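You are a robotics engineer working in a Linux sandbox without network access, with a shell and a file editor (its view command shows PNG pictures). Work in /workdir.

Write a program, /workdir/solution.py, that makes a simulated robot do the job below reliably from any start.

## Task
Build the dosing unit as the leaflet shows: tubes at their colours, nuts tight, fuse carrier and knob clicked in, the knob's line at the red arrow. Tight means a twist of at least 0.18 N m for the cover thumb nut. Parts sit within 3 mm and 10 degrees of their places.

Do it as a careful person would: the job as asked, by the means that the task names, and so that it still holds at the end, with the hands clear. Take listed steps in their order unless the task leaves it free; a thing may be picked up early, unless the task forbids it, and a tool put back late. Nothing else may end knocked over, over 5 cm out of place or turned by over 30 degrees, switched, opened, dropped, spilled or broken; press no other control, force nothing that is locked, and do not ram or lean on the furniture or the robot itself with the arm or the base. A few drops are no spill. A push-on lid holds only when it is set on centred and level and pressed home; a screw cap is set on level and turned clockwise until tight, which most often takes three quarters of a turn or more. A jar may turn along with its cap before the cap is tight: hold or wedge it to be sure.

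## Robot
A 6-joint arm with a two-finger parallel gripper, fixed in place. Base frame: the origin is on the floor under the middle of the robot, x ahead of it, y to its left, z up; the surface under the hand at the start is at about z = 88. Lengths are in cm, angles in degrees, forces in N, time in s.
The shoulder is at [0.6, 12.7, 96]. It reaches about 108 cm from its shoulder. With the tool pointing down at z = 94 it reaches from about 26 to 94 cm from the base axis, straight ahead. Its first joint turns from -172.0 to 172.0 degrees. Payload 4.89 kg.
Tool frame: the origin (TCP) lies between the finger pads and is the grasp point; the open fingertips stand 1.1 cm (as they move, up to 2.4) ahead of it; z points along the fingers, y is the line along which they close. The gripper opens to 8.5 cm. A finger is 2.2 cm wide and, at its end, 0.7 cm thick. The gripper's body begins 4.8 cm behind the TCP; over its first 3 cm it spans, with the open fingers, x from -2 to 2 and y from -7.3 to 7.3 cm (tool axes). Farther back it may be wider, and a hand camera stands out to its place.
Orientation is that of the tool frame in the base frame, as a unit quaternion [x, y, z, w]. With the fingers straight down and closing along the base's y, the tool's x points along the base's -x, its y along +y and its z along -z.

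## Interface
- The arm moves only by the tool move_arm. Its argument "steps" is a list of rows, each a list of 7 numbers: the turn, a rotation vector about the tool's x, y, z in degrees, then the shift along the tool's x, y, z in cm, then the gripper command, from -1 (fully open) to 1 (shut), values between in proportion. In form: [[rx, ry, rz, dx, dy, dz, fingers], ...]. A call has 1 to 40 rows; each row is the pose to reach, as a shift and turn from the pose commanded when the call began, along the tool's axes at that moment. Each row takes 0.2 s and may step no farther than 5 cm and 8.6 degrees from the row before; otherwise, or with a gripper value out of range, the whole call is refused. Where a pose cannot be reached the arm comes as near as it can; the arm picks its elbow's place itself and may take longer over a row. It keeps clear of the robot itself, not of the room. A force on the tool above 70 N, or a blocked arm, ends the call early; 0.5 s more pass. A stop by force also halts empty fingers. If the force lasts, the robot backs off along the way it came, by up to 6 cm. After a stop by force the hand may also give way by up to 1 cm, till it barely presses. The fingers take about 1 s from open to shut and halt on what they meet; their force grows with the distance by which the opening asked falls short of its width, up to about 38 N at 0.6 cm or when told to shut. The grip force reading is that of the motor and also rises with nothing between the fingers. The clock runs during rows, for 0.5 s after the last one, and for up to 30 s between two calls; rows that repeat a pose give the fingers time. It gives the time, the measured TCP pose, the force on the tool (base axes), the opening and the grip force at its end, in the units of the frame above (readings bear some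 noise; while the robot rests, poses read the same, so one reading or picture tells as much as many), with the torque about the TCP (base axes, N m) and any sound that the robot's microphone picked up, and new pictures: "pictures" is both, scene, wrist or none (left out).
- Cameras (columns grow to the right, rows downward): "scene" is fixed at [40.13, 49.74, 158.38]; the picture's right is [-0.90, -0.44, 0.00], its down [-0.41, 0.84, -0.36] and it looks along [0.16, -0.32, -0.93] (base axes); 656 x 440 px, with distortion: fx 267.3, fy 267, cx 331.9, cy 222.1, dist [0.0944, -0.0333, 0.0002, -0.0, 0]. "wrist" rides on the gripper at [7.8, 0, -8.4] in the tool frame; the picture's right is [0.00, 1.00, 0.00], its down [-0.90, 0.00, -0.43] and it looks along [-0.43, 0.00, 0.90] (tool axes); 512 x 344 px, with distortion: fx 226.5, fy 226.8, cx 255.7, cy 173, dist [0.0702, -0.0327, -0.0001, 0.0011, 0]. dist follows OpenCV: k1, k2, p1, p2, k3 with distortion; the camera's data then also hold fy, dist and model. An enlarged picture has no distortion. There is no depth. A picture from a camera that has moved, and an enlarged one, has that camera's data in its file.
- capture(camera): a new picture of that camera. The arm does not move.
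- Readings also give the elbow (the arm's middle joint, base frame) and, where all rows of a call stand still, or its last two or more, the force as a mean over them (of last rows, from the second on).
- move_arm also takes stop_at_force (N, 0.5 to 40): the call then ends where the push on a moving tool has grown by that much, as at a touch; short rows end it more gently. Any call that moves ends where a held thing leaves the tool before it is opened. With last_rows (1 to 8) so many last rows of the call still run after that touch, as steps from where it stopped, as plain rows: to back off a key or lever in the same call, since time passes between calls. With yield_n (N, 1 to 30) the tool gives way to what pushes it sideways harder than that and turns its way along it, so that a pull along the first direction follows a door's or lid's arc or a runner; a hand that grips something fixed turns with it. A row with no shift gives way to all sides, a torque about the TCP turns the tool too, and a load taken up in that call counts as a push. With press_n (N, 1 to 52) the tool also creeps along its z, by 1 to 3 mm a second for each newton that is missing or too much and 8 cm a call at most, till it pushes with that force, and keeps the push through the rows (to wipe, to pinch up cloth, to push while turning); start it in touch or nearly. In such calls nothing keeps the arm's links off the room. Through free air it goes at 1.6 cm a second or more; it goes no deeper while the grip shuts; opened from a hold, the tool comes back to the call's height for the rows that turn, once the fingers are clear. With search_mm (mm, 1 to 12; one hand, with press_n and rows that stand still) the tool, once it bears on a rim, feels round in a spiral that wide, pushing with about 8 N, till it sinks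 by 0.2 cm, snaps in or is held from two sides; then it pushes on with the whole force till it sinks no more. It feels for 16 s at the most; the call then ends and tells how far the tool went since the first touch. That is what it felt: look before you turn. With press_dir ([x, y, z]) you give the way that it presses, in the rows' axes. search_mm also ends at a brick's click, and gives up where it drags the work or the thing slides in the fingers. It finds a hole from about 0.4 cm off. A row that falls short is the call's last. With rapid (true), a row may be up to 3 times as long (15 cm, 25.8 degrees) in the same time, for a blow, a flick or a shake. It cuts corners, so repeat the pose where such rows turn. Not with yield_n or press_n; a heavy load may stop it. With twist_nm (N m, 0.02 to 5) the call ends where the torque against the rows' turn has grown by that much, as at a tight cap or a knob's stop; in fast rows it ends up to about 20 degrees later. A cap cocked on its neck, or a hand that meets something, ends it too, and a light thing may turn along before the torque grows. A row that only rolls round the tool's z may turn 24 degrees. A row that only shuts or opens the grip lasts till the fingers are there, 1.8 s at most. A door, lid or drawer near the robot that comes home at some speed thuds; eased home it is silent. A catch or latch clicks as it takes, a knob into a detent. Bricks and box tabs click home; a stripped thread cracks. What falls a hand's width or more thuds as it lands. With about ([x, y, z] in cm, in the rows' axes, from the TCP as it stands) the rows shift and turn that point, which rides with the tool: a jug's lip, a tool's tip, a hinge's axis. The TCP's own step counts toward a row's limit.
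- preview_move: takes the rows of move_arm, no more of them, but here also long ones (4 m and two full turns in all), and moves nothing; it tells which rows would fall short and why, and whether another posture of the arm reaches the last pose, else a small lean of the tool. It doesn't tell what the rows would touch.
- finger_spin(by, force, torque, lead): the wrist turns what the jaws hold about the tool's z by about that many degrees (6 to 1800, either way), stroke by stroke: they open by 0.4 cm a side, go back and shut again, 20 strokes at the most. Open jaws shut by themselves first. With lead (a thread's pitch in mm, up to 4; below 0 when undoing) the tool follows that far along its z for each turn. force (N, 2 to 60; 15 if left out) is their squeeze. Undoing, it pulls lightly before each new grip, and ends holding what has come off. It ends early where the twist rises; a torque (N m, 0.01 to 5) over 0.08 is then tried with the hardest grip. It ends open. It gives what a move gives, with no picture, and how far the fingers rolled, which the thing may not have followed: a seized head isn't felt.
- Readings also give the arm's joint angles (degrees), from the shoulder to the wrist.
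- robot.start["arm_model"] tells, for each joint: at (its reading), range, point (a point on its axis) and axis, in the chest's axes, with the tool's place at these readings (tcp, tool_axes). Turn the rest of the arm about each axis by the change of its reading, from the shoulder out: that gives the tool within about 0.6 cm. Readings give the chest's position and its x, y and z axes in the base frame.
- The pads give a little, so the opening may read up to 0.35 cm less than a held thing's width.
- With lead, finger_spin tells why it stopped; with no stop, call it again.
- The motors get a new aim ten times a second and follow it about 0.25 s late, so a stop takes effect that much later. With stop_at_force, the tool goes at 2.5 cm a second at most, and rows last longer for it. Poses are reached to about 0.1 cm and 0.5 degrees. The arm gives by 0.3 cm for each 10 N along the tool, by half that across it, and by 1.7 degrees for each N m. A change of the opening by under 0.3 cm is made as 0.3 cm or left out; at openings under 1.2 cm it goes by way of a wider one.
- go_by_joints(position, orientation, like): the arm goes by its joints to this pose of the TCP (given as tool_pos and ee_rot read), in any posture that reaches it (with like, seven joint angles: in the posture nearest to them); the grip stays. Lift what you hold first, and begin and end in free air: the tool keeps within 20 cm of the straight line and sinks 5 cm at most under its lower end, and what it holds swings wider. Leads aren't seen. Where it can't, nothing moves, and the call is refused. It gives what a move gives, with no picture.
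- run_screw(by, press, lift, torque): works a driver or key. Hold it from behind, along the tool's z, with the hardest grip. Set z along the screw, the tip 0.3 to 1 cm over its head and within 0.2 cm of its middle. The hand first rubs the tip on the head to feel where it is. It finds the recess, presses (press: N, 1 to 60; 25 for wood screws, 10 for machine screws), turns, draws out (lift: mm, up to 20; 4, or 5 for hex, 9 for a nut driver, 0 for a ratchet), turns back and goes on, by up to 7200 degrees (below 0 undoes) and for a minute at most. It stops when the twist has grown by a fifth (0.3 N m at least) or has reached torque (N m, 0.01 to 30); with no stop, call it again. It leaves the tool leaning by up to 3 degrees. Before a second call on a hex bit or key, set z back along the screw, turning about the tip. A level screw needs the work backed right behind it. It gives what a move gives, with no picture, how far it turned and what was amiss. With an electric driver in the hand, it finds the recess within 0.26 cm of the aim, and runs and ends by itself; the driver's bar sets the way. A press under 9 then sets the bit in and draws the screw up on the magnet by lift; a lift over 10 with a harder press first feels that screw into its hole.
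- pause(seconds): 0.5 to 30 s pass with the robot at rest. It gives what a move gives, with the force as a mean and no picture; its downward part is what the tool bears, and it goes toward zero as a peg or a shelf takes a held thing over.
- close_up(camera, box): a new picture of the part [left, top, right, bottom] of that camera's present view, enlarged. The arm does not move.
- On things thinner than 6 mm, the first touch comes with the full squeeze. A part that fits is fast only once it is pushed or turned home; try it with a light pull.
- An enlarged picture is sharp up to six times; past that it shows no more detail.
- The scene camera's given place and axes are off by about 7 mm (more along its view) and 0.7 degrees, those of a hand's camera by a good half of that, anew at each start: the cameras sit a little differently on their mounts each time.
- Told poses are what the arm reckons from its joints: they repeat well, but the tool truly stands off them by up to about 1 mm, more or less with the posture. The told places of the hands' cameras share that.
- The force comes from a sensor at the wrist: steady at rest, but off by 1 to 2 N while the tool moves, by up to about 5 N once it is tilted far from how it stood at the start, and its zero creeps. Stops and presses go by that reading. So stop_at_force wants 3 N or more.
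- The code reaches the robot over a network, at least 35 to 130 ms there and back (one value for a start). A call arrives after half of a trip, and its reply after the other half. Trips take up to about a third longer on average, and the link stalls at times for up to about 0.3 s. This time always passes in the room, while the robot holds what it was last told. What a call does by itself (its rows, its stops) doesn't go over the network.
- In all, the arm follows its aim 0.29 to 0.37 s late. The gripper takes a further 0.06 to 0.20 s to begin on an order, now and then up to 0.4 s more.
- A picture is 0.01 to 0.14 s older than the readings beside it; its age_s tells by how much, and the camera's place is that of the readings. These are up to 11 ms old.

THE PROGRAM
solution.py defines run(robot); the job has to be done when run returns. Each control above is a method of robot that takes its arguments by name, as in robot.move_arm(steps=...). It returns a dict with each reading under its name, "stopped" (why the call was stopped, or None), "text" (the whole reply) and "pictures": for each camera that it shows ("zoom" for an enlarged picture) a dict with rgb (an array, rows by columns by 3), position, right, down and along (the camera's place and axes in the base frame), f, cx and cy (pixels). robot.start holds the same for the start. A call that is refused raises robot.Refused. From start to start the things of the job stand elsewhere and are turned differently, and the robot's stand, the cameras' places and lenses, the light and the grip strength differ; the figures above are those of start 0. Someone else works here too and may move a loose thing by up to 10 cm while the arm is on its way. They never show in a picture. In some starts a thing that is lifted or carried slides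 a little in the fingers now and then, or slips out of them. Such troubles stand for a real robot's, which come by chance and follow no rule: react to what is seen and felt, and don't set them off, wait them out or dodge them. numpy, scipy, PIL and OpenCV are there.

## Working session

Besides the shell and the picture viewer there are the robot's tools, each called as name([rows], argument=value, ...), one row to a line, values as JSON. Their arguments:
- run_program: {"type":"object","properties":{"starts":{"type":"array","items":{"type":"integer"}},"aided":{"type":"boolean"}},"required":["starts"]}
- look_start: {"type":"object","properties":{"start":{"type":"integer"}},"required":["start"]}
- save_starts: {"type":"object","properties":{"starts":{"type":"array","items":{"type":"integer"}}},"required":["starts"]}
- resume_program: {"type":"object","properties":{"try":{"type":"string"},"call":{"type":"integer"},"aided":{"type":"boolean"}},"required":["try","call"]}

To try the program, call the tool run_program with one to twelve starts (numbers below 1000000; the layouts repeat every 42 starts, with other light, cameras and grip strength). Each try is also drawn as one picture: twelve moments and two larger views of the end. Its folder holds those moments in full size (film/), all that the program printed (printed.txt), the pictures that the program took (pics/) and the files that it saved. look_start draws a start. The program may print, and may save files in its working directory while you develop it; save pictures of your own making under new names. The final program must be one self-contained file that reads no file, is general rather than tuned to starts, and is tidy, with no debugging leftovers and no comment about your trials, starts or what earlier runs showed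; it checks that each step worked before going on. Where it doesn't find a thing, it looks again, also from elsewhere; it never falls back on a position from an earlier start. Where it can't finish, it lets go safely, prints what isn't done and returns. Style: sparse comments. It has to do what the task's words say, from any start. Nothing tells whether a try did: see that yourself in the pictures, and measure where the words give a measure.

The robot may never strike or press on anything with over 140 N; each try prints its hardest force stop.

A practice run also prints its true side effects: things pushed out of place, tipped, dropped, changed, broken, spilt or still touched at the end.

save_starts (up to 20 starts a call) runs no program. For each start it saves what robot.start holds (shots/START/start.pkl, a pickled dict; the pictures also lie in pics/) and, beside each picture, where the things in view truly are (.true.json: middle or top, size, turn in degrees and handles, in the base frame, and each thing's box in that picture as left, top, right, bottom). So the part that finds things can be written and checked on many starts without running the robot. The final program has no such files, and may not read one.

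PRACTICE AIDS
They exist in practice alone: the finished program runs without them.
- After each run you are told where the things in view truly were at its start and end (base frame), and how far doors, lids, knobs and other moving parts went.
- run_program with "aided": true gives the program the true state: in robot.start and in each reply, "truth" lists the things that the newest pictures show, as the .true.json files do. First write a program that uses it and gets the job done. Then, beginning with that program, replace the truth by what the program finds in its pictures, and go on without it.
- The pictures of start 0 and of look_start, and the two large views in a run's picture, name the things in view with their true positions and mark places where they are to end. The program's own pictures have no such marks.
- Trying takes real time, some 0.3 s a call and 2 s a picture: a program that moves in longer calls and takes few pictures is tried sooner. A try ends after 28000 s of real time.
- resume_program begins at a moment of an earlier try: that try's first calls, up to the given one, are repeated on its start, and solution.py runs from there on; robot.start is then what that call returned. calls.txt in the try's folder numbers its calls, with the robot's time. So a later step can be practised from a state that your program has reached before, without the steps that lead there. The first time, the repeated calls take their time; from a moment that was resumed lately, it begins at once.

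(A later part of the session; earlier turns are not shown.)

```bash
cd /workdir && ls && wc -l src/*.py && cat build.py && cat hooks.py
```

```text
__pycache__
build.py
dev.py
ed.py
ev.py
exlib.py
hooks.py
load.py
log.txt
lowlog.py
mont.py
nutlog.py
pics
pr.sh
runs
seg.sh
shots
showlog.py
solution.py
src
start0
tmp
  253 src/a_geom.py
  140 src/b_models.py
  234 src/c_vision.py
  110 src/d_arm.py
  146 src/e_bench.py
  257 src/f_plan.py
  456 src/g_job.py
 1596 total
import sys,glob
parts=sorted(glob.glob('/workdir/src/*.py'))
open('/workdir/solution.py','w').write('\n\n'.join(open(p).read().rstrip('\n')+'\n' for p in parts+sys.argv[1:]))
import os, traceback
cv2.setNumThreads(1)
SKIP_TURN = True
DROP_P = 0.8
GUTTER_P = 0.3
ORIGIN_P = 0.03
GO_ON = True
RESUME = None
SPECIAL = lambda job: False
RNG = np.random.default_rng(); PEND = [None]
N = [0]; EVENTS = []; T0 = time.time()
LOGF = open('log.txt', 'w', buffering=1)
def log(*a): print(*a, file=LOGF)
def keep(**k):
    with open('views.pkl', 'ab') as f: pickle.dump(dict(n=N[0], **k), f)
class Spy:
    def __init__(s, robot):
        s.r = robot; s.start = robot.start; s.Refused = robot.Refused
    def __getattr__(s, name):
        def call(**kw):
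            cut = None
            assert N[0] < 1150
            if name == 'move_arm' and PEND[0] is not None:
                st = kw['steps']; cut = int(PEND[0] * len(st)); PEND[0] = None
                kw['steps'] = st[:cut] + [[*x[:6], 1 - 2 * min(JOB.arm.width + 1.5, 8.5) / 8.5] for x in (st + st[-1:] * 2)[cut:cut + 3]]
            t0 = time.time(); r = getattr(s.r, name)(**kw); N[0] += 1
            if cut is not None: r['text'] += '\nTEST left the tool'; r['stopped'] = 'test'
            if name not in ('close_up', 'capture'):
                known = ('chest', 'elbow', 'joint', 'ee_rot', 'mean force', 'time_s', 'tool_pos', 'ft_force', 'wrist_torque', 'gripper_width', 'grasp_force')
                extra = ' | '.join(l.split('; the commanded')[0] for l in r['text'].split('\n') if not l.startswith(known))
                T = inv(JOB.arm.origin) @ from_vector(np.r_[r['tool_pos'], Rotation.from_quat(r['ee_rot']).as_rotvec(degrees=True)])
                log(f"  #{N[0]} ({time.time()-t0:.0f}s) t{r['time_s']:.0f}", *(f'{k[:6]}={len(v) if k == "steps" else v}' for k, v in kw.items()), T[:3, 3], f"y{wrap(heading(T[:,1])-90):.0f} l{180-tilt(T):.0f} j{r['joint angles'][-1]:.0f} F{r['ft_force']} M{r['wrist_torque'][2]} w{r['gripper_width']} g{r['grasp_force']}", extra)
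            return r
        return call
def snap(view, items, tag, **k):
    cv2.imwrite(f'o{N[0]:04d}_{tag.split()[0]}.jpg', overlay(view, items, tag=f'{N[0]} {tag}'), [1, 80])
    keep(tag=tag, png=cv2.imencode('.png', view.rgb)[1], camera=view.camera, f=view.f, centre=view.centre, tool=JOB.arm.pose, w=JOB.arm.width, fitted=[(p.kind.name, p.pose) for p in JOB.fitted], white=JOB.finder.white, **k)
def hook(cls):
    def deco(f):
        old = getattr(cls, f.__name__)
        setattr(cls, f.__name__, lambda self, *a, **k: f(self, lambda *b, **c: old(self, *b, **c), *a, **k))
    return deco
def pv(T): return f'{T[:3,3]} yaw{heading(T[:,0]) if tilt(T)<60 else heading(-T[:,2]):.1f} tilt{tilt(T):.1f}'
@hook(Finder)
def examine(self, old, kind, view, lead, astray):
    p = old(kind, view, lead, astray); log('examine', N[0], kind.name, lead.round(1), pv(p.pose) if p.support else '', f'{p.support:.2f}')
    snap(view, [p.model] if p.support else [], f'ex_{kind.name} {p.support:.2f}', kind=kind.name, lead=lead, pose=p.pose, loose=[(q.kind.name, q.pose) for q in JOB.loose]); return p
@hook(Finder)
def examine_anyhow(self, old, kind, view, lead, *a):
    p = old(kind, view, lead, *a); log('anyhow', N[0], kind.name, pv(p.pose) if p.support else '', f'{p.support:.2f}')
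    if p.support > .4: cv2.imwrite(f'o{N[0]:04d}_any.jpg', overlay(view, [p.model], tag=f'{N[0]} any {p.support:.2f} t{tilt(p.pose):.0f}'), [1, 80])
    return p
@hook(Finder)
def leads(self, old, kind, view, known, astray):
    r = old(kind, view, known, astray)
    if astray:
        im = view.rgb[:, :, ::-1].copy()
        for q in r: cv2.circle(im, (int(q[0]), int(q[1])), 9, (255, 0, 255), 1)
        cv2.imwrite(f'o{self.gl:04d}_gl.jpg', im)
        keep(tag='gl', kind=kind.name, png=cv2.imencode('.png', view.rgb)[1], camera=view.camera, f=view.f, centre=view.centre, tool=JOB.arm.pose, w=JOB.arm.width, fitted=[], white=self.white)
    return r
@hook(Job)
def insert(self, old, *a):
    if self.may_drop:
        self.may_drop = False
        if not self.held.kind.flat and RNG.random() < GUTTER_P:
            self.travel(down((21.5, RNG.uniform(0, 25), 2), 0, 20)); EVENTS.append(f'{N[0]}:GUTTER'); PEND[0] = 0.3
            self.move(shift(z=.2) @ self.arm.pose, rest=3)
        PEND[0] = RNG.uniform(0.1, 0.95)
    return old(*a)
@hook(Job)
def look(self, old, *a):
    self.view = old(*a); return self.view
@hook(Job)
def glance(self, old, *a):
    self.finder.gl = N[0] + 1; log('glance', N[0] + 1, [k.name for k in KINDS.values() if self.missing(k)]); return old(*a)
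@hook(Job)
def choose(self, old, *a):
    p = old(*a)
    if p is NO_PLAN: log('plan NONE', [q.at for q in a[0]]); return p
    T = p.part.pose @ p.grip
    log('plan', f'{p.cost:.1f} w{p.width}', p.part.at, f'yaw{wrap(heading(T[:,1])-90):.0f} lean{180-tilt(T):.0f} tip', apply(p.grip, (0, 0, fingertip(p.width))), '->', pv(p.goal)); return p
@hook(Job)
def measure_hold(self, old):
    h = self.held; v = old(); k = h.kind
    d = np.r_[apply(self.held.pose, k.middle) - apply(h.pose, k.middle), to_vector(self.held.pose @ inv(h.pose))[3:]]
    log('hold', N[0], k.name, d, round(self.held.support, 2))
    if norm(d[:3]) > .25 or abs(d[4]) > 4: EVENTS.append(f'{N[0]}:{k.name} slid {norm(d[:3]):.1f}/{d[4]:.0f}')
    b = v.blockers; v.blockers = b[:-1]
    snap(v, [(k.solids, self.arm.pose @ self.held.pose)], f'hold_{k.name} {self.held.support:.2f}', kind=k.name, before=h.pose, after=self.held.pose); v.blockers = b
    return v
@hook(Job)
def unit_error(self, old, view, place):
    e = old(view, place); log('unit', to_vector(inv(place) @ e @ place)[:3], round(view.support(UNIT, e), 2)); return e
@hook(Job)
def lower(self, old, *a, **k):
    r = old(*a, **k); log('lowered', round(r, 2)); return r
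@hook(Job)
def seated(self, old, kind, seat):
    if SKIP_TURN and kind.name == 'nut': seat = shift(z=.55) @ seat
    try: return old(kind, seat)
    finally:
        v = self.view; s, p = v.blockers.pop() if v.blockers[-1][0] is kind.solids else (kind.solids, seat); su = v.support(s, p)
        log('seated', N[0], kind.name, to_vector(inv(seat) @ p), round(su, 2)); snap(v, [(s, p)], f'seat_{kind.name} {su:.2f}', kind=kind.name, seat=seat, pose=p)
@hook(Job)
def tighten(self, old, seat):
    if SKIP_TURN:
        return self.release()
    return old(seat)
@hook(Job)
def install(self, old, name, seat):
    self.step += 1
    if SPECIAL(self):
        globals()['NO_PLAN'] = NO_PLAN._replace(cost=16.5); globals()['DROP_P'] = 0
        if name != 'cover': return seat
    if self.step <= self.skip: return self.fitted[min(self.step, len(self.fitted)) - 1].pose
    log('=====', name, seat[:3, 3], 'call', N[0], f'real {time.time()-T0:.0f} cpu {time.process_time():.0f}')
    keep(tag='state', name=name, step=self.step, study=self.study, origin=self.arm.origin, mount=self.arm.mount, white=self.finder.white, loose=[(p.kind.name, p.pose, p.support) for p in self.loose], fitted=[(p.kind.name, p.pose) for p in self.fitted])
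    self.doing = name; self.may_drop = RNG.random() < DROP_P * dict(cover=.3, nut=.3, knob=.3, fuse=.3, tube=.17, rotor=.12, roller=.06)[name.split()[-1]]
    if RNG.random() < ORIGIN_P:
        self.arm.origin = self.arm.origin @ shift(*RNG.uniform(-.8, .8, 2)) @ turn('z', RNG.uniform(-1.5, 1.5)); EVENTS.append(f'{N[0]}:ORIGIN')
    try: return old(name, seat)
    except Stuck as e:
        if not GO_ON: raise
        log('STUCK', N[0], e); EVENTS.append(f'{N[0]}:STUCK {e}'); self.recover(); self.fitted.append(Part(KINDS[name], shift(90, 90, -20))); return seat
@hook(Job)
def follow_unit(self, old):
    o = self.arm.origin; old(); e = to_vector(inv(self.origin0) @ self.arm.origin)
    log('follow', N[0], to_vector(inv(o) @ self.arm.origin), 'left', e)
    if o is not self.arm.origin: EVENTS.append(f'{N[0]}:FOLLOWED left {norm(e[:3]):.2f}/{e[5]:.2f}')
@hook(Job)
def study_unit(self, old):
    self.step = self.skip = 0
    if not RESUME:
        self.study = old(); self.origin0 = self.arm.origin; log('study', self.study, to_vector(self.arm.origin)); return self.study
    with open(f'/workdir/runs/{RESUME[0]}/views.pkl', 'rb') as f:
        while True:
            try: r = pickle.load(f)
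            except EOFError: break
            if r['n'] > RESUME[1]: break
            if r['tag'] == 'state': s = r
    self.arm.origin, self.arm.mount, self.finder, self.skip = s['origin'], s['mount'], Finder(s['white']), s['step'] - 1
    self.loose, self.fitted = ([Part(KINDS[n], *p) for n, *p in s[k]] for k in ('loose', 'fitted'))
    self.study = s['study']; return self.study
def _mishap(self, text):
    Exception.__init__(self, text); log('MISHAP', N[0], text); EVENTS.append(f'{N[0]}:{getattr(JOB, "doing", "")}: {"TESTDROP" if "TEST" in JOB.arm.reply["text"] else text}')
Mishap.__init__ = _mishap
def run(robot):
    global JOB
    JOB = Job(Spy(robot)); end = 'DONE'
    try: JOB.build(); JOB.leave()
    except Exception as e:
        log(traceback.format_exc()[-900:]); end = repr(e)
    log('END', end, len(JOB.fitted), EVENTS, f'real {time.time()-T0:.0f} cpu {time.process_time():.0f}')
    print(' ' * 3000, end, len(JOB.fitted), len(EVENTS))
```

```bash
cd /workdir && cat src/g_job.py
```

```text
# ---------------------------------------------------------------- the job

SURFACE, LIKELY = 88.0, 0.55
NUT_OPENING, PITCH, TIGHT = 3.4, 0.1, 0.23
STATIONS = [(7, -14), (7, 12), (7, 36), (-12, 32), (-28, 30), (-28, 0), (-28, -30), (-12, -32), (7, -38)]

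# From how far above and in front a part comes down, how proud it may then stand, and the turns at which it fits.
Fitting = collections.namedtuple('Fitting', 'rise front proud turns')
FITTINGS = {'rotor': Fitting(3.8, 0, 0.3, (0, 180)), 'roller': Fitting(2.4, 0, 0.35, AROUND),
            'tube': Fitting(2.8, 0.1, 0.3, [0]), 'cover': Fitting(2.2, 0, 0.3, [0]),
            'nut': Fitting(1.9, 0, 0.8, range(0, 360, 20)), 'knob': Fitting(2.0, 0, 0.8, [0]),
            'fuse': Fitting(1.9, 0, 0.95, AROUND)}


class Mishap(Exception):
    """An attempt went wrong, and another may work."""


class Stuck(Exception):
    """A step can't be done."""


class Job:
    def __init__(self, robot):
        self.arm, self.finder = Arm(robot), None
        self.loose, self.fitted = [], []
        self.failed, self.vacant, self.dragged = [], [], []
        self.held = None
        self.last_seen = np.zeros(3)

    # ------------------------------------------------------------ looking

    def find_unit(self):
        """Returns the unit's rough pose and a view of all of it."""
        arm, height = self.arm, SURFACE - TABLE
        for aside in (0, -35, 35, 0):
            score, guess = max((spot_unit(view, height) for view in (arm.overview(), arm.look())), key=lambda f: f[0])
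            if score > 0.5:
                arm.move(guess @ down((-7, 0, 15), 0), rest=1)
                view = arm.look()
                guess = spot_unit(view, height)[1]
                guesses = [guess @ turn('z', yaw) @ shift(z=z) for yaw, z in grid(span(3, 1), span(1, 0.5))]
                for _, guess in scan(UNIT, guesses, view, 1.5, 0.25)[:1]:
                    guess = fit(UNIT, guess, view, [1, 1, 1, 0.5, 0.5, 2], 0.6)
                if view.support(UNIT, guess) > 0.35:
                    return guess, view
            arm.move(down((55, aside, SURFACE + 35), 0), rest=1)
        raise Stuck('the unit is not in sight')

    def study_unit(self):
        """Takes the unit's frame for all later poses, and returns the labels' colours and the arrow's heading."""
        arm, (guess, view) = self.arm, self.find_unit()
        white = np.median(view.colours(apply(guess, grid([-10.3, -9.3], [-15, -12, -9, -2, 0, 2, 9, 12, 15], [0]))), (0, 1))
        labels = [view.colours(apply(guess, grid(LABEL + span(0.6, 0.3), y + span(3, 0.2), [0]))) / white for y in PUMPS]
        colours = max(itertools.permutations(TUBE_COLOURS),
                      key=lambda names: sum(tinted(label, TUBE_COLOURS[name]).sum() for label, name in zip(labels, names)))
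        guess, views = shift(*guess[:3, 3]) @ turn('z', heading(guess[:, 0])), []
        for at, yaw, lean in (((-3, 5, 11), -70, 25), ((-2, 0, 10), 0, -15), ((-3, -5, 11), 70, 25), ((-1, 0, 11), 0, 20)):
            arm.move(guess @ down(at, yaw, lean), rest=2)
            views += [arm.look(apply(guess, (-4, y, 0)), 7) for y in (-6, 6)]
        self.finder, (arm.origin, arm.mount) = Finder(white), fit_mount(guess, views)
        knob, dial = np.array([*KNOB_AT, 0]), arc(0, 0, 0, 1.85, 0.03)[:, :3]
        redness = self.look(knob, 3).colours(knob + dial)[0] / white @ [1, -1, 0]
        return colours, heading(dial[redness > 0.5 * redness.max()].sum(0))

    def look(self, point, radius):
        near = [part.model for part in self.fitted if norm(part.at - point) < 9]
        return self.arm.look(point, radius, [(UNIT, np.eye(4)), *near])

    def known(self, kind):
        """The loose parts of this kind, or else the likeliest of the doubtful ones."""
        parts = sorted((part for part in self.loose if part.kind is kind), key=lambda part: -part.support)
        return [part for part in parts if part.sure] or parts[:1]

    def missing(self, kind):
        return sum(part.kind is kind and part.sure for part in self.loose + self.fitted) < kind.count

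    def inspect(self, kind, lead, astray=False, guesses=()):
        """Takes a close look at a lead and notes the part, if it is there."""
        view = self.look(lead, 9.5 if kind.solids is TUBE and astray else kind.zoom)
        part = self.finder.examine(kind, view, lead, astray)
        if astray and part.support < 0.87:
            relief = self.relief(*(other for other in self.loose if other.kind is kind and other.covers(lead)))
            other = self.finder.examine_anyhow(kind, view, lead, relief, guesses)
            part = other if other.support > part.support + (0.02 if kind.flat else 0.08) else part
        part.support -= 0.04 * sum(norm(place - part.at) < 1.5 for place in self.vacant)
        if part.support < LIKELY or any(other.kind is kind and norm(other.at - part.at) < 1.55 for other in self.fitted):
            return None
        part.astray = astray
        same = [other for other in self.loose if other.kind is kind and part.covers(other.at)]
        part = max([part] + same, key=lambda other: other.support)
        self.loose = [other for other in self.loose if other not in same] + [part]
        return part

    def glance(self, astray=None):
        """Notes the missing parts that show from here. The kind `astray` is sought in any place and pose."""
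        view, relief = self.arm.look(blockers=[(UNIT, np.eye(4))]), self.relief(*self.loose)
        for kind in filter(self.missing, KINDS.values()):
            alike = [part for part in self.loose + self.fitted if part.kind is kind and part.sure]
            for pixel in self.finder.leads(kind, view, alike, kind is astray):
                lead = relief.behind(view, pixel, kind.middle[2])
                if kind.grey and any(part.sure and part.covers(lead) and (part.kind is kind or not part.kind.flat)
                                     for part in self.loose + alike):
                    continue
                on_bench = -33 < lead[0] < (21 if lead[1] > -5 else 30) and abs(lead[1]) < 58
                if self.missing(kind) and on_bench and view.sees(lead[None])[0] and (kind is astray or lead[2] < -1):
                    self.inspect(kind, lead, kind is astray)

    def confirm(self, part):
        """Looks at a doubtful part again, from close by and as nearly along its axis as can be."""
        relief = self.relief()
        poses = np.array([down(part.at + (0, 0, rise), yaw, lean) for rise, yaw, lean in grid((7, 10), AROUND, (0, 20))])
        end_on = np.abs(unit(apply_each(poses, np.array([LENS]))[:, 0] - part.at) @ part.pose[:3, 2])
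        costs = relief.cost(poses, OPEN) + 5 * (relief.obscured(poses, part.at + (0, 0, 1)) - end_on)
        self.loose.remove(part)
        if np.isfinite(costs).any():
            self.travel(poses[costs.argmin()], OPEN)
            if self.inspect(part.kind, part.at, True, [part.pose]):
                return
        self.vacant.append(part.at)

    def survey(self, enough, astray=None):
        """Looks from over the place last seen and then from all over the bench, until it has seen enough."""
        for yaw in (0, 90, -90) if astray else (0,):
            pose = down((*np.minimum(self.last_seen[:2], (15, 45)), 12), yaw)
            stations = [pose] + [down((*at, 12), yaw) @ shift(x=-LENS[0]) for at in STATIONS]
            stations += [down((0, y, 12), yaw) for y in (-10, 10) if astray]
            while stations and not enough():
                near = self.last_seen if astray else pose[:3, 3]
                pose = stations.pop(np.argmin([norm(station[:3, 3] - near) for station in stations]))
                while posture(pose, self.arm.shoulder)[0] < 1.5:
                    pose = shift(*unit(self.arm.shoulder - pose[:3, 3])[:2] / 2) @ pose
                with contextlib.suppress(Mishap):
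                    self.travel(pose, OPEN)
                self.glance(astray)
            doubtful = [part for part in self.loose if part.kind is astray and not part.sure]
            for part in sorted(doubtful, key=lambda part: -part.support):
                if part in self.loose and not enough():
                    with contextlib.suppress(Mishap):
                        self.confirm(part)

    def unit_error(self, view, place):
        """How far the unit seems to stand off in this view, about this place."""
        return fit(UNIT, np.eye(4), view, [0.1, 0.1, 0.01, 0.01, 0.01, 0.03], 0.15, place)

    def follow_unit(self):
        """Takes the unit's frame anew if the unit has been pushed."""
        self.travel(down((-7, 0, 15), 0), OPEN)
        view = self.arm.look(blockers=[part.model for part in self.fitted])
        for _, pose in scan(UNIT, [turn('z', yaw) for yaw in span(6, 1)], view, 3)[:1]:
            pose = fit(UNIT, pose, view, [0.5, 0.5, 0.01, 0.01, 0.01, 1])
            if not within(pose, np.eye(4), 0.15, 0.5) and view.support(UNIT, pose) > view.support(UNIT, np.eye(4)) + 0.15:
                self.arm.origin = self.arm.origin @ pose
                self.loose = [Part(part.kind, inv(pose) @ part.pose, part.support) for part in self.loose]

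    # ------------------------------------------------------------ handling

    def relief(self, *without):
        parts = [part for part in self.loose + self.fitted if part.sure and part not in without]
        return Relief(parts, self.arm, self.failed)

    def move(self, *goals, **options):
        """A move that notices the loss of the part in the hand."""
        free = self.arm.move(*goals, **options)
        if self.held and (self.arm.width < 0.25 or 'left the tool' in self.arm.reply['text']):
            self.held, self.last_seen = None, self.arm.pose[:3, 3]
            raise Mishap('it left the fingers')
        return free

    def travel(self, goal, width=None):
        """Goes up and across, then feels its way down."""
        load = fingers(self.arm.width)
        load = np.vstack([load, apply(self.held.pose, self.held.kind.sparse) if self.held else fingers(width)])
        path = self.relief().route(self.arm.pose, goal, load)
        free = self.move(*path, width=width, rest=1)
        if free and not within(path[-1], goal, 0.01, 0.1):
            free = self.move(goal, rest=1, stop_at_force=10)
        if not free:
            self.failed.append(goal)
            raise Mishap('the arm was stopped on its way')

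    def choose(self, parts, seats):
        on_unit = [part for part in parts if part.at[2] > -1]
        return plan_move([(self.relief(part), part) for part in on_unit or parts], seats, self.arm.pose)

    def drag(self, part):
        """Draws a part that can't be gripped towards the open, with the shut fingertips on its top."""
        plan = plan_drag(self.relief(part), self.relief(), part, self.dragged) if part.sure else None
        self.loose.remove(part)
        self.last_seen = part.at
        if plan is None:
            self.vacant.append(part.at)
            return
        pose, way = plan
        self.dragged.append(part.at + way)
        self.travel(shift(z=STANDOFF) @ pose, 0)
        self.arm.move(shift(z=-0.6) @ pose, step=0.2, stop_at_force=3)
        pressing = dict(press_n=5, press_dir=(-pose[2, :3]).tolist())
        self.arm.move(rest=4, **pressing)
        self.arm.move(shift(*way) @ self.arm.pose, step=0.2, stop_at_force=15, **pressing)

    def approach(self, kind, seats):
        """Goes over a part of this kind and returns a plan made from a fresh look at it."""
        parts = self.known(kind)
        if not parts:
            raise Stuck(f'no {kind.name} is in sight')
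        for looks in range(5):
            plan = self.choose(parts, seats)
            if plan is NO_PLAN:
                self.drag(max(parts, key=lambda part: part.at[2]))
                raise Mishap('there was no room to take it')
            above = backed(plan.part.pose @ plan.grip, STANDOFF)
            if looks and within(self.arm.pose, above, 1.2, 22):
                return plan
            widest = min(plan.width + (5 if kind.flat else 3), OPEN)
            self.travel(above, self.relief().opening(above, plan.opening, widest))
            if looks == 4:
                return plan
            self.loose.remove(plan.part)
            self.last_seen = plan.part.at
            parts = [self.inspect(kind, plan.part.at, plan.part.astray, [plan.part.pose])]
            if parts == [None]:
                self.vacant.append(plan.part.at)
                raise Mishap('it is no longer there')

    def grasp(self, plan):
        arm, pose = self.arm, plan.part.pose @ plan.grip
        self.failed.append(pose)
        arm.move(backed(pose, STANDOFF), width=plan.opening, rest=3, stop_at_force=10)
        if not arm.move(pose, stop_at_force=8) and not within(arm.pose, pose, 0.3, 5):
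            raise Mishap('the fingers met something')
        arm.move(width=0, rest=2)
        self.loose.remove(plan.part)
        if abs(arm.width - plan.width) > 0.35:
            raise Mishap('the fingers did not close on it')
        self.failed.pop()
        kind = plan.part.kind
        self.held = Part(kind, inv(arm.pose) @ plan.part.pose)
        if plan.part.astray and not kind.flat:
            load = np.vstack([apply(plan.part.pose, kind.sparse), apply(pose, fingers(plan.width))])
            pose = shift(*self.relief().sidestep(load)) @ pose
            self.move(shift(z=0.2) @ pose, stop_at_force=6)
        if not self.move(shift(z=STANDOFF) @ pose, step=1.5):
            raise Mishap('it did not come up')

    def release(self):
        arm, self.held = self.arm, None
        arm.move(width=min(arm.width + RELEASE_GAP, OPEN), rest=2)
        arm.move(backed(arm.pose, np.clip(12 - arm.pose[2, 3], 0, STANDOFF)), step=1.5)

    def measure_hold(self):
        """Sees how the part now lies between the pads, and returns the view."""
        arm, kind = self.arm, self.held.kind
        pads, expected = arm.pose @ shift(z=fingertip(arm.width) - 0.6), arm.pose @ self.held.pose
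        view = self.look(apply(expected, (0, 0, 0.5)), kind.zoom)
        turns = span(8, 4) if kind.name in ('nut', 'knob') else [0]
        swung = [pads @ turn('y', a) @ inv(pads) @ expected @ turn('z', b) for a in span(36, 3 if kind.flat else 6) for b in turns]
        guesses = [expected] + distinct(scan(kind.solids, swung, view, 1.2, 0.12, pads[:3, ::2].T), 1)
        for _, pose in scan(kind.solids, [expected @ turn('z', b) for b in turns], view, 0.18, 0.06, pads[:3, :2].T)[:1]:
            guesses[0] = pose
        poses = [fit(kind.solids, guess, view, [0.15, 0.03, 0.15, 0.5, 3, 3], frame=pads) for guess in guesses]
        if abs((inv(arm.pose) @ poses[0])[2, 3] - self.held.pose[2, 3]) < 0.12 and not kind.flat:
            poses[0] = fit(kind.solids, guesses[0], view, [0.15, 0.03, 0.003, 0.5, 3, 3], frame=pads)
        poses += [pose @ tooth for pose in poses for tooth in kind.tooth_turns]
        supports = [view.support(kind.solids, pose) for pose in poses]
        best = np.argmax([supports[0] + 0.08, *supports[1:]])
        self.held = Part(kind, inv(arm.pose) @ poses[best], supports[best])
        view.blockers.append((kind.solids, poses[best]))
        return view

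    def hover(self, goal):
        """Brings the part to a goal in free air and returns a view from there."""
        for _ in range(3):
            self.travel(goal @ inv(self.held.pose))
            view = self.measure_hold()
            if within(self.arm.pose @ self.held.pose, goal, 0.3, 4):
                break
        return view

    def lower(self, goal, rise, force, front=0.0):
        """Lowers the part until it bears, and tells how far above the goal that is."""
        pose = goal @ inv(self.held.pose)
        self.move(shift(-front, 0, rise) @ pose)
        way = [(-front, 0, 0.55 * rise), (0, 0, 0.35 * rise), (0, 0, -0.2 - 0.035 * force)]
        self.move(*(shift(*at) @ pose for at in way), step=0.3, stop_at_force=force)
        return self.arm.pose[2, 3] - pose[2, 3]

    def set_down(self, goal):
        """Puts the part down; a flat one that is stood aslant tips upright, and has to be found again."""
        part = Part(self.held.kind, goal)
        self.hover(shift(z=1.5) @ goal)
        self.lower(goal, 1.5, 4)
        self.release()
        part.astray, self.last_seen = True, part.at
        if not (part.kind.flat and 20 < tilt(goal) < 90):
            self.loose.append(part)

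    def recover(self):
        """Frees the hand after a mishap; a part that it still holds is put on a free spot."""
        with contextlib.suppress(Mishap):
            if self.held:
                relief, part = self.relief(), Part(self.held.kind, self.arm.pose @ self.held.pose)
                goals = np.array([goal for rest in resting_ways(part) for goal in set_downs(relief, part, rest)])
                costs = relief.cost(shift(z=1) @ goals.reshape(-1, 4, 4) @ inv(self.held.pose), self.arm.width)
                if np.isfinite(costs).any():
                    return self.set_down(goals[costs.argmin()])
        if self.held:
            self.arm.move(shift(z=TABLE - self.arm.pose[2, 3]) @ self.arm.pose, step=0.5, stop_at_force=4)
        self.release()

    # ------------------------------------------------------------ assembling

    def insert(self, seat, fitting):
        """Lowers the part on to its seat, and returns the seat as it was seen from close by."""
        for force in (6, 8, 10, 12):
            seen = self.unit_error(self.hover(shift(z=fitting.rise) @ seat), seat) @ seat
            if self.held.support < 0.4:
                raise Mishap('it lies badly in the fingers')
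            if self.lower(seen, fitting.rise, force, fitting.front) < fitting.proud:
                return seen
            self.move(shift(z=fitting.rise) @ seat @ inv(self.held.pose), step=1)
        self.failed.append(seat @ inv(self.held.pose))
        raise Mishap('it did not go on')

    def tighten(self, seat):
        """Runs the nut down in long strokes until it resists and proves tight."""
        arm, self.held = self.arm, None
        for _ in range(20):
            arm.move(width=NUT_OPENING)
            arm.move(down(apply(seat, (0, 0, fingertip(2.5) + 0.5)), arm.yaw))
            arm.spin(-ROLL_LIMIT - arm.roll, NUT_OPENING)
            free = arm.spin(2 * ROLL_LIMIT, 0, lead=PITCH, twist_nm=0.08)
            if arm.width < 2:
                raise Mishap('it came off the stud')
            if not free and self.nip_up():
                return self.release()
        raise Stuck('a nut did not come tight')

    def nip_up(self):
        """Turns the nut on in small steps while it resists, and tells whether the twist has twice read tight."""
        arm = self.arm
        arm.spin(min(-arm.roll, 0), NUT_OPENING)
        zero, twists = np.mean([arm.twist() for _ in range(4)]), [0]
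        while len(twists) < (30 if max(twists) > 0.08 else 10):
            arm.spin(3, 0, step=2)
            twists.append(arm.reply['wrist_torque'][2] - zero)
            if 'crack' in arm.heard:
                raise Stuck('a thread is stripped')
            if sorted(twists)[-2] > TIGHT:
                return True
        return False

    def click(self, kind, seat):
        """Presses the part home, first as it is held and then with the shut fingertips."""
        arm = self.arm
        if 'snap' not in arm.heard:
            self.move(shift(z=-0.7) @ seat @ inv(self.held.pose), step=0.15, stop_at_force=18)
        self.release()
        for force in (30, 40):
            if 'snap' not in arm.heard:
                pose = down(apply(seat, (0, 0, kind.height + fingertip(0))), arm.yaw)
                arm.move(shift(z=2.5) @ pose, width=0, rest=3)
                arm.move(shift(z=-1.5) @ pose, step=0.2, stop_at_force=force)
                if force == 40 and 'snap' not in arm.heard:
                    arm.move(rest=12, press_n=52)
                arm.move(shift(z=3) @ pose)
        if 'snap' not in arm.heard:
            raise Mishap('it did not click')

    def seated(self, kind, seat):
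        """Looks at a part that was let go of on its seat, and notes it as fitted."""
        self.arm.move(width=OPEN)
        view = self.look(apply(seat, (0, 0, 1)), kind.zoom)
        turns = kind.looks if kind.name in ('nut', 'knob') else [0]
        spread = [0.1, 0.1, 0.2, 2, 2, 5] if kind.flat else [0.03, 0.03, 0.3, 1, 1, 5]
        guesses = distinct(scan(kind.solids, [seat @ turn('z', a) for a in turns], view, 1.8, 0.15, np.eye(3)[2:]), 1)
        poses = [fit(kind.solids, guess, view, spread) for guess in [seat] + guesses]
        pose = max(poses, key=lambda pose: view.support(kind.solids, pose))
        if view.support(kind.solids, pose) < 0.45:
            raise Mishap('it is not on its seat')
        view.blockers.append((kind.solids, pose))
        off = to_vector(inv(self.unit_error(view, seat) @ seat) @ pose)
        if norm(off[:3]) > 0.3 or norm(off[3:5]) > 6 or (abs(off[5]) > 9 and kind.name not in ('nut', 'roller', 'fuse')):
            raise Mishap('it sits askew')
        self.fitted.append(Part(kind, seat @ turn('z', off[5])))
        return self.fitted[-1].pose

    def attempt(self, kind, seat):
        """Returns the pose of the fitted part, or None if it was only put where it is easier to take."""
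        fitting = FITTINGS[kind.name.split()[-1]]
        plan = self.approach(kind, [seat @ turn('z', a) for a in fitting.turns])
        self.grasp(plan)
        if not within(plan.goal, seat, 1, 360):
            return self.set_down(plan.goal)
        self.arm.heard, self.last_seen = '', seat[:3, 3]
        seen = self.insert(plan.goal, fitting)
        if kind.name in ('knob', 'fuse'):
            self.click(kind, seen)
        elif kind.name == 'nut':
            self.tighten(seen)
        else:
            self.release()
        return self.seated(kind, plan.goal)

    def install(self, name, seat):
        kind, self.failed = KINDS[name], []
        for astray in (None, kind):
            self.survey(lambda: any(part.sure for part in self.known(kind)), astray)
        for _ in range(12):
            try:
                pose = self.attempt(kind, seat)
                if pose is not None:
                    return pose
            except Mishap as mishap:
                print(f'{name}: {mishap}')
                self.recover()
                with contextlib.suppress(Mishap):
                    self.follow_unit()
            self.survey(lambda: not self.missing(kind), kind)
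        raise Stuck(f'the {name} did not go on')

    def build(self):
        colours, arrow = self.study_unit()
        self.survey(lambda: not any(map(self.missing, KINDS.values())))
        rotors = [self.install('rotor', shift(0, y, 0.06)) for y in PUMPS]
        for rotor, x in itertools.product(rotors, (PIN, -PIN)):
            self.install('roller', shift(*apply(rotor, (x, 0, 0.35))))
        for colour, y in zip(colours, PUMPS):
            self.install(colour + ' tube', shift(0, y, 0.8))
        for y in PUMPS:
            self.install('cover', shift(0, y, 2.6))
        for y in PUMPS:
            self.install('nut', shift(STUD, y, 2.9))
        self.install('knob', shift(*KNOB_AT, 0.2) @ turn('z', arrow))
        self.install('fuse', shift(*FUSE_AT))

    def leave(self):
        """Lets go of anything held and lifts the open hand clear."""
        if self.finder:
            self.recover()
            with contextlib.suppress(Mishap):
                self.travel(down((-18, 0, 14), 0), OPEN)

    def undone(self):
        left = {name: kind.count - sum(part.kind is kind for part in self.fitted) for name, kind in KINDS.items()}
        return ', '.join(f'{count} x {name}' for name, count in left.items() if count)


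def run(robot):
    job = Job(robot)
    try:
        job.build()
        print('The dosing unit is built.')
    except (Stuck, robot.Refused) as reason:
        print(f'Not finished: {reason}. Not fitted: {job.undone()}.')
    job.leave()
```

```bash
cd /workdir && cat src/f_plan.py
```

```text
# ---------------------------------------------------------------- choosing grips and routes

APPROACH_GAP, RELEASE_GAP, TIGHT_GAP, STANDOFF = 1.0, 0.6, 0.35, 4.0
SPOTS = grid([-21, -3], [-32, -26, -12, 0, 12, 26, 32])
SLIGHT = (0, 10, -10, 20, -20, 30, -30)
STEEP = (*SLIGHT, 45, -45, 60, -60, 90, -90, 110, -110, 120, -120, 135, -135, 150, -150, 180)


class Relief:
    """Height maps of all that stands on the bench, for keeping the hand clear of it."""
    CELL, CORNER, SHAPE = 0.15, np.array([-60, -80]), np.array([700, 1060])
    fixed = None

    def __init__(self, parts, arm, failed):
        if Relief.fixed is None:
            Relief.fixed = np.full(self.SHAPE, TABLE, np.float32)
            for solid in [BOARD, *EQUIPMENT, *bodies(UNIT)]:
                top = grid(*(np.arange(a + 0.03, b, 0.1) for a, b in zip(solid.lo[:2], solid.hi[:2])), [solid.hi[2]])
                self.stamp(Relief.fixed, top[solid.holds(top)])
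        self.near, self.failed = Relief.fixed.copy(), failed
        self.shoulder, self.ahead = arm.shoulder, arm.origin[0, :2]
        for part in parts:
            self.stamp(self.near, apply(part.pose, part.kind.dense))
        small, medium, large = (cv2.getStructuringElement(cv2.MORPH_ELLIPSE, (n, n)) for n in (3, 5, 15))
        self.core = cv2.erode(self.near, small) - 0.1
        self.close, self.wide = cv2.dilate(self.near, medium), cv2.dilate(self.near, large)

    def cells(self, points):
        index = np.clip(np.int32((points[..., :2] - self.CORNER) / self.CELL), 0, self.SHAPE - 1)
        return index[..., 0], index[..., 1]

    def stamp(self, heights, points):
        np.maximum.at(heights, self.cells(points), points[:, 2])

    def above(self, heights, points):
        return points[..., 2] - heights[self.cells(points)]

    def bears(self, points):
        """Whether a thing with these points is borne on all sides, and not sunk."""
        feet = points[self.above(self.wide, points) < 0.8] - points.mean(0)
        borne = (feet @ arc(0, 0, 0, 1, 0.5)[:, :3].T > -0.6).any(0).all()
        return borne and np.median(self.above(self.near, points)) > -0.3

    def behind(self, view, pixel, rise):
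        """Where the line of sight through a pixel comes down to `rise` above the things under it."""
        ray = np.linspace(view.on_plane(pixel, 3 + rise), view.on_plane(pixel, TABLE + rise), 91)
        return ray[np.argmax(self.above(self.near, ray) < rise + 0.01)]

    def reachable(self, poses, slack=0.0):
        spare, roll, joints = posture(poses, self.shoulder)
        out = joints[..., 0, :2] - self.shoulder[:2]
        room = np.minimum(norm(joints - np.clip(joints, SHELF.lo, SHELF.hi)), self.above(self.wide, joints)).min(-1)
        sideways = np.abs((poses[..., :3, 2] * unit(joints[..., 1, :] - joints[..., 2, :])).sum(-1))
        outwards = (poses[..., :2, 2] * unit(out)).sum(-1)
        forwards = unit(joints[..., 2, :2] - self.shoulder[:2]) @ self.ahead
        return np.min([spare - 1, (ROLL_LIMIT - np.abs(roll)) / 5, norm(out) - 27, room - 8,
                       8 - 10 * sideways, 6 + 10 * outwards, 4 + 20 * forwards], 0) > -slack

    def cost(self, poses, width, gap=0.0, caution=1.0, grazing=False):
        """How awkward these tool poses are for fingers that open by a gap; infinite where the arm can't take them."""
        lean, cost = 180 - tilt(poses), np.full(len(poses), np.inf)
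        ok = (lean < 78) & (np.abs(poses[:, 2, 1]) < 0.75)
        ok[ok] = self.reachable(poses[ok]) & self.reachable(shift(z=STANDOFF) @ poses[ok])
        body = self.above(self.wide, apply_each(poses[ok], BODY)).min(1)
        ok[ok] = body > 0.5
        points = apply_each(poses[ok], np.vstack([fingers(width), fingers(min(width + gap, OPEN))]))
        cells = self.cells(points)
        core, near, close, wide = (points[..., 2] - top[cells] for top in (self.core, self.near, self.close, self.wide))
        room = (core if grazing else near).min(1)
        tight = 8 * np.maximum(0.3 - room, 0) + (close < 0).any(1)
        tight += (100 * (near < 0) + 6 * (close < 0) + 6 * (wide < 0)).mean(1)
        cost[ok] = (np.where(room > 0.1, caution * tight, np.inf) + np.maximum(2 - body[body > 0.5], 0)
                    + lean[ok] / 30 + (lean[ok] / 45) ** 2 + 10 * np.abs(poses[ok, 2, 1]))
        for pose in self.failed:
            cost += 8 / (1 + (((poses - pose) * [2, 2, 2, 0.25]) ** 2).sum((1, 2)))
        return cost

    def opening(self, pose, least, most):
        """The widest opening in this range that leaves the fingers well clear."""
        clear = [width for width in np.linspace(least, most, 6)
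                 if self.above(self.wide, apply(pose, fingers(width))).min() > 0.3]
        return max(clear, default=least)

    def blocked(self, points, way):
        """The share of a thing's points that run into others as it is shifted."""
        return np.clip(-self.above(self.near, points + np.linspace(way / 5, way, 5)[:, None]), 0, 1).mean()

    def sidestep(self, points):
        """The least level shift that brings these points out from under other things."""
        ways = grid(span(2, 0.25), span(2, 0.25), [0])
        return ways[np.argmin((self.above(self.near, points + ways[:, None]) < -0.5).sum(1) + norm(ways))]

    def obscured(self, poses, point):
        """Whether something stands between the hand's camera and a point."""
        rays = point + np.linspace(0.1, 1, 30)[:, None] * (apply_each(poses, np.array([LENS])) - point)
        return (self.above(self.wide, rays) < 0).any(1)

    def crossing(self, start, goal, height, turns=0):
        """Close poses on a way across at this height that stays in reach and rolls the way that the wrist allows."""
        axis = np.cross(start[:3, 2], goal[:3, 2])
        tip = np.r_[0, 0, 0, unit(axis) * heading((start[:3, 2] @ goal[:3, 2], norm(axis)))]
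        spin = heading((inv(from_vector(tip) @ start) @ goal)[:, 0]) + 360 * turns
        count = 3 * int(max(apart(start, goal)[0] / 4, (abs(spin) + norm(tip)) / 7.5)) + 4
        path = np.array([from_vector(t * tip) @ start @ turn('z', t * spin) for t in np.linspace(0, 1, count)])
        path[:, :3, 3] = np.linspace(*([*T[:2, 3], max(T[2, 3], height)] for T in (start, goal)), count)
        for _ in range(3):
            spare, roll, joints = posture(path, self.shoulder)
            out = joints[:, 0, :2] - self.shoulder[:2]
            path[:, :2, 3] += (np.minimum(spare - 0.8, 0) + np.maximum(27 - norm(out), 0))[:, None] * unit(out)
        wraps = np.round(np.diff(roll) / 360).sum()
        return self.crossing(start, goal, height, wraps) if wraps and not turns else path

    def route(self, start, goal, load, margin=1.5):
        """The lowest clear way up, across and down."""
        def room(poses):
            return self.above(self.wide, apply_each(np.array(poses), np.vstack([BODY, load]))).min()

        lowest, ways = min(start[2, 3], goal[2, 3]), []
        for height in np.arange(lowest, max(lowest + 1, 15)):
            path = self.crossing(start, goal, height)
            if len(path) == 4 and room(path) > room([start, goal]) - 0.3:
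                return [goal]
            ways.append((min(room(path), margin) - 3 * (not self.reachable(path, 1).all()), path))
            if ways[-1][0] >= margin:
                break
        path = max(ways, key=lambda way: way[0])[1]
        return [path[0], *path[::3]]


@functools.lru_cache
def grips(kind, hold, leans, grazing):
    """Sets of tool poses on a part, each with a cost that grows as the pads cover less of it."""
    line, found = grid([0], [0], np.linspace(-0.5, 0.5, 12) * hold.length), []
    stretch = 10 * max(hold.width + APPROACH_GAP - OPEN, 0)
    for lean in leans:
        asides = span(0.8, 0.1) if grazing else span(0.8 if lean else 0, 0.2)
        for aside, deep in itertools.product(asides, np.arange(0.1, 0.9, 0.15)):
            tips = down((0, 0, 0), 0, lean) @ shift(aside, 0, deep)
            x, _, z = apply(inv(tips), line).T
            share = np.mean((np.abs(x) < 0.95) & (z < -0.05))
            if share > 0.45:
                x, y, z = apply_each(inv(hold.frames @ tips), kind.dense[::5]).T
                in_pads = (np.abs(x) < 1.15) & (z < 0.05) & (np.abs(np.abs(y) - hold.width / 2 - 0.75) < 0.6)
                poses = hold.frames[~(in_pads | (z < -3.5)).any(0)] @ tips @ shift(z=-fingertip(hold.width))
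                found.append((7 * (1 - share) + 1.5 * abs(aside) + 0.3 * deep + stretch, poses))
    return [grip for grip in found if len(grip[1])]


Plan = collections.namedtuple('Plan', 'cost part grip width opening goal')
NO_PLAN = Plan(75, None, None, None, None, None)


def better_plan(best, extra, relief, part, hold, leans, grazing, goals, tool):
    """The cheapest way to take a part by this hold to one of the goals, if it beats the best so far."""
    goals, gap = np.array(goals), TIGHT_GAP if grazing else APPROACH_GAP
    for weakness, poses in grips(part.kind, hold, leans, grazing) if len(goals) and extra < best.cost else ():
        picks = part.pose @ poses
        costs = extra + weakness + relief.cost(picks, hold.width, gap, 1, grazing)
        costs += 0.3 * (1 - picks[:, :3, 1] @ tool[:3, 1])
        costs += 2 * relief.obscured(shift(z=STANDOFF) @ picks, (part.pose @ hold.frames[0])[:3, 3])
        for k in np.argsort(costs)[:2]:
            if costs[k] < best.cost:
                places = goals @ poses[k]
                rolls = posture(np.array([picks[k], *places]), relief.shoulder)[1]
                askew = np.abs(places[:, 0, 1] * places[:, 1, 1])
                totals = costs[k] + relief.cost(places, hold.width, RELEASE_GAP, 0.3)
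                totals += np.abs(rolls[1:] - rolls[0]) / 600 + 3 * askew * (part.kind.name == 'roller')
                if totals.min() < best.cost:
                    best = Plan(totals.min(), part, poses[k], hold.width, min(hold.width + gap, OPEN), goals[totals.argmin()])
    return best


# A way to put a part down: how far that is from done, its poses, and the lean at which it is next taken.
Rest = collections.namedtuple('Rest', 'cost poses lean')


def resting_ways(part):
    kind = part.kind
    if kind.flat:
        halfway = Rest(16, [kind.resting(turn('y', slope)) for slope in (45, 60)], 0)
    else:
        rolls = (0, 180) if kind.name == 'rotor' else np.arange(0, 360, 30) + 90 - heading(part.pose[2])
        halfway = Rest(16, [kind.lying @ turn('z', roll) for roll in rolls], 45)
    return [Rest(0, [kind.upright], 0), halfway, Rest(34, [kind.resting(turn('y', 8 * kind.flat) @ turn('x', 180))], 55)]


def set_downs(relief, part, rest):
    """Poses on the nearest other free, level spots of the bench, turned so that the hand can come at them again."""
    spots, free = np.c_[SPOTS, np.minimum(ground(SPOTS), MAT)], []
    yaws = AROUND if len(rest.poses) < 3 else AROUND[::2]
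    rests = np.array([[turn('z', yaw) @ pose for pose in rest.poses] for yaw in yaws])
    tools = np.array([down((0, 0, 3.5), yaw, rest.lean) @ turn('z', roll) for yaw in yaws for roll in (0, 180)])
    for spot in sorted(spots, key=lambda spot: norm(spot - part.at) + abs(spot[1]) / 2):
        handy = np.isfinite(relief.cost(shift(*spot) @ tools, 2)).reshape(-1, 2).any(1)
        poses = shift(*spot) @ rests[handy].reshape(-1, 4, 4)
        cells = relief.cells(apply_each(poses, part.kind.sparse))
        level = ((relief.wide[cells] < spot[2] + 0.1) & (relief.near[cells] > spot[2] - 0.1)).all(1)
        if level.any() and norm(spot - part.at) > 3:
            free.append(poses[level])
    return [pose for poses in free[:4] for pose in poses]


def pinches(part):
    """Level holds across a part just as it lies, whatever the pads then bear on."""
    for yaw in range(0, 180, 15):
        frame = inv(part.pose) @ shift(*part.at) @ turn('z', yaw)
        x, y, z = apply(inv(frame), part.kind.dense).T
        across = y[(np.abs(x) < 1.15) & (z > -0.4)]
        yield Hold((0, (across.min() + across.max()) / 2, -0.2), 0.6, np.ptp(across) + 0.06, (0, 180), frame=frame)


def detours(part):
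    """Pairs of a way to put a part down and the holds to take it by."""
    ways = [(rest, part.kind.holds) for rest in resting_ways(part)]
    if not part.kind.flat and norm(SPOTS - part.at[:2]).min() > 3:
        ways.append((Rest(30, [part.kind.resting(shift(*-part.pose[:3, 3]) @ part.pose)], 0), pinches(part)))
    return ways


def plan_move(options, seats, tool):
    """A plan that takes one of the (relief, part) options to a seat, or else to where it is easier to take."""
    best = NO_PLAN
    for grazing, risk in ((False, 0), (True, 50)):
        for relief, part in options:
            leans = (0,) if part.kind.name == 'nut' else SLIGHT
            if tilt(part.pose) < 50:
                best = better_plan(best, risk, relief, part, part.kind.holds[0], leans, grazing, seats, tool)
        for relief, part in options:
            for rest, holds in detours(part):
                detour = risk + 3 + rest.cost / 10 if grazing else (12 if part.astray else 6) + rest.cost
                goals = set_downs(relief, part, rest) if detour < best.cost else []
                for hold in holds if goals else ():
                    best = better_plan(best, detour, relief, part, hold, STEEP, grazing, goals, tool)
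    return best


def plan_drag(relief, laden, part, tried):
    """Where the shut fingertips can press on a part, and the untried shift that frees it best; None if nowhere.

    `laden` is the relief with the part in it.
    """
    points = apply(part.pose, part.kind.dense[::9])

    def trouble(way):
        moved, best = Part(part.kind, shift(*way) @ part.pose), NO_PLAN
        for hold in part.kind.holds:
            best = better_plan(best, 0, relief, moved, hold, STEEP, False, [moved.pose], moved.pose)
        repeats = sum(norm(moved.at - place) < 2 for place in tried)
        return min(best.cost, 25) + 150 * relief.blocked(points, way) + 20 * repeats + way @ unit(part.at - relief.shoulder)

    way = min(arc(0, 0, 0, 2.5, 1.3)[:, :3], key=trouble)
    tops = points[laden.above(laden.wide, points) > -0.15]
    tips = [down((0, 0, 0.25), yaw, lean) @ shift(z=-fingertip(0)) for yaw, lean in grid(range(0, 360, 30), span(30, 15))]
    poses = np.array([shift(*top) @ tip for top in tops[::len(tops) // 40 + 1] for tip in tips]).reshape(-1, 4, 4)
    costs = laden.cost(poses, 0) + np.minimum(relief.cost(shift(*way) @ poses, 0), 20)
    costs += 6 * norm((poses @ (0, 0, fingertip(0), 1))[:, :2] - points.mean(0)[:2]) / part.kind.size
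    return (poses[costs.argmin()], way) if np.isfinite(costs).any() else None
```

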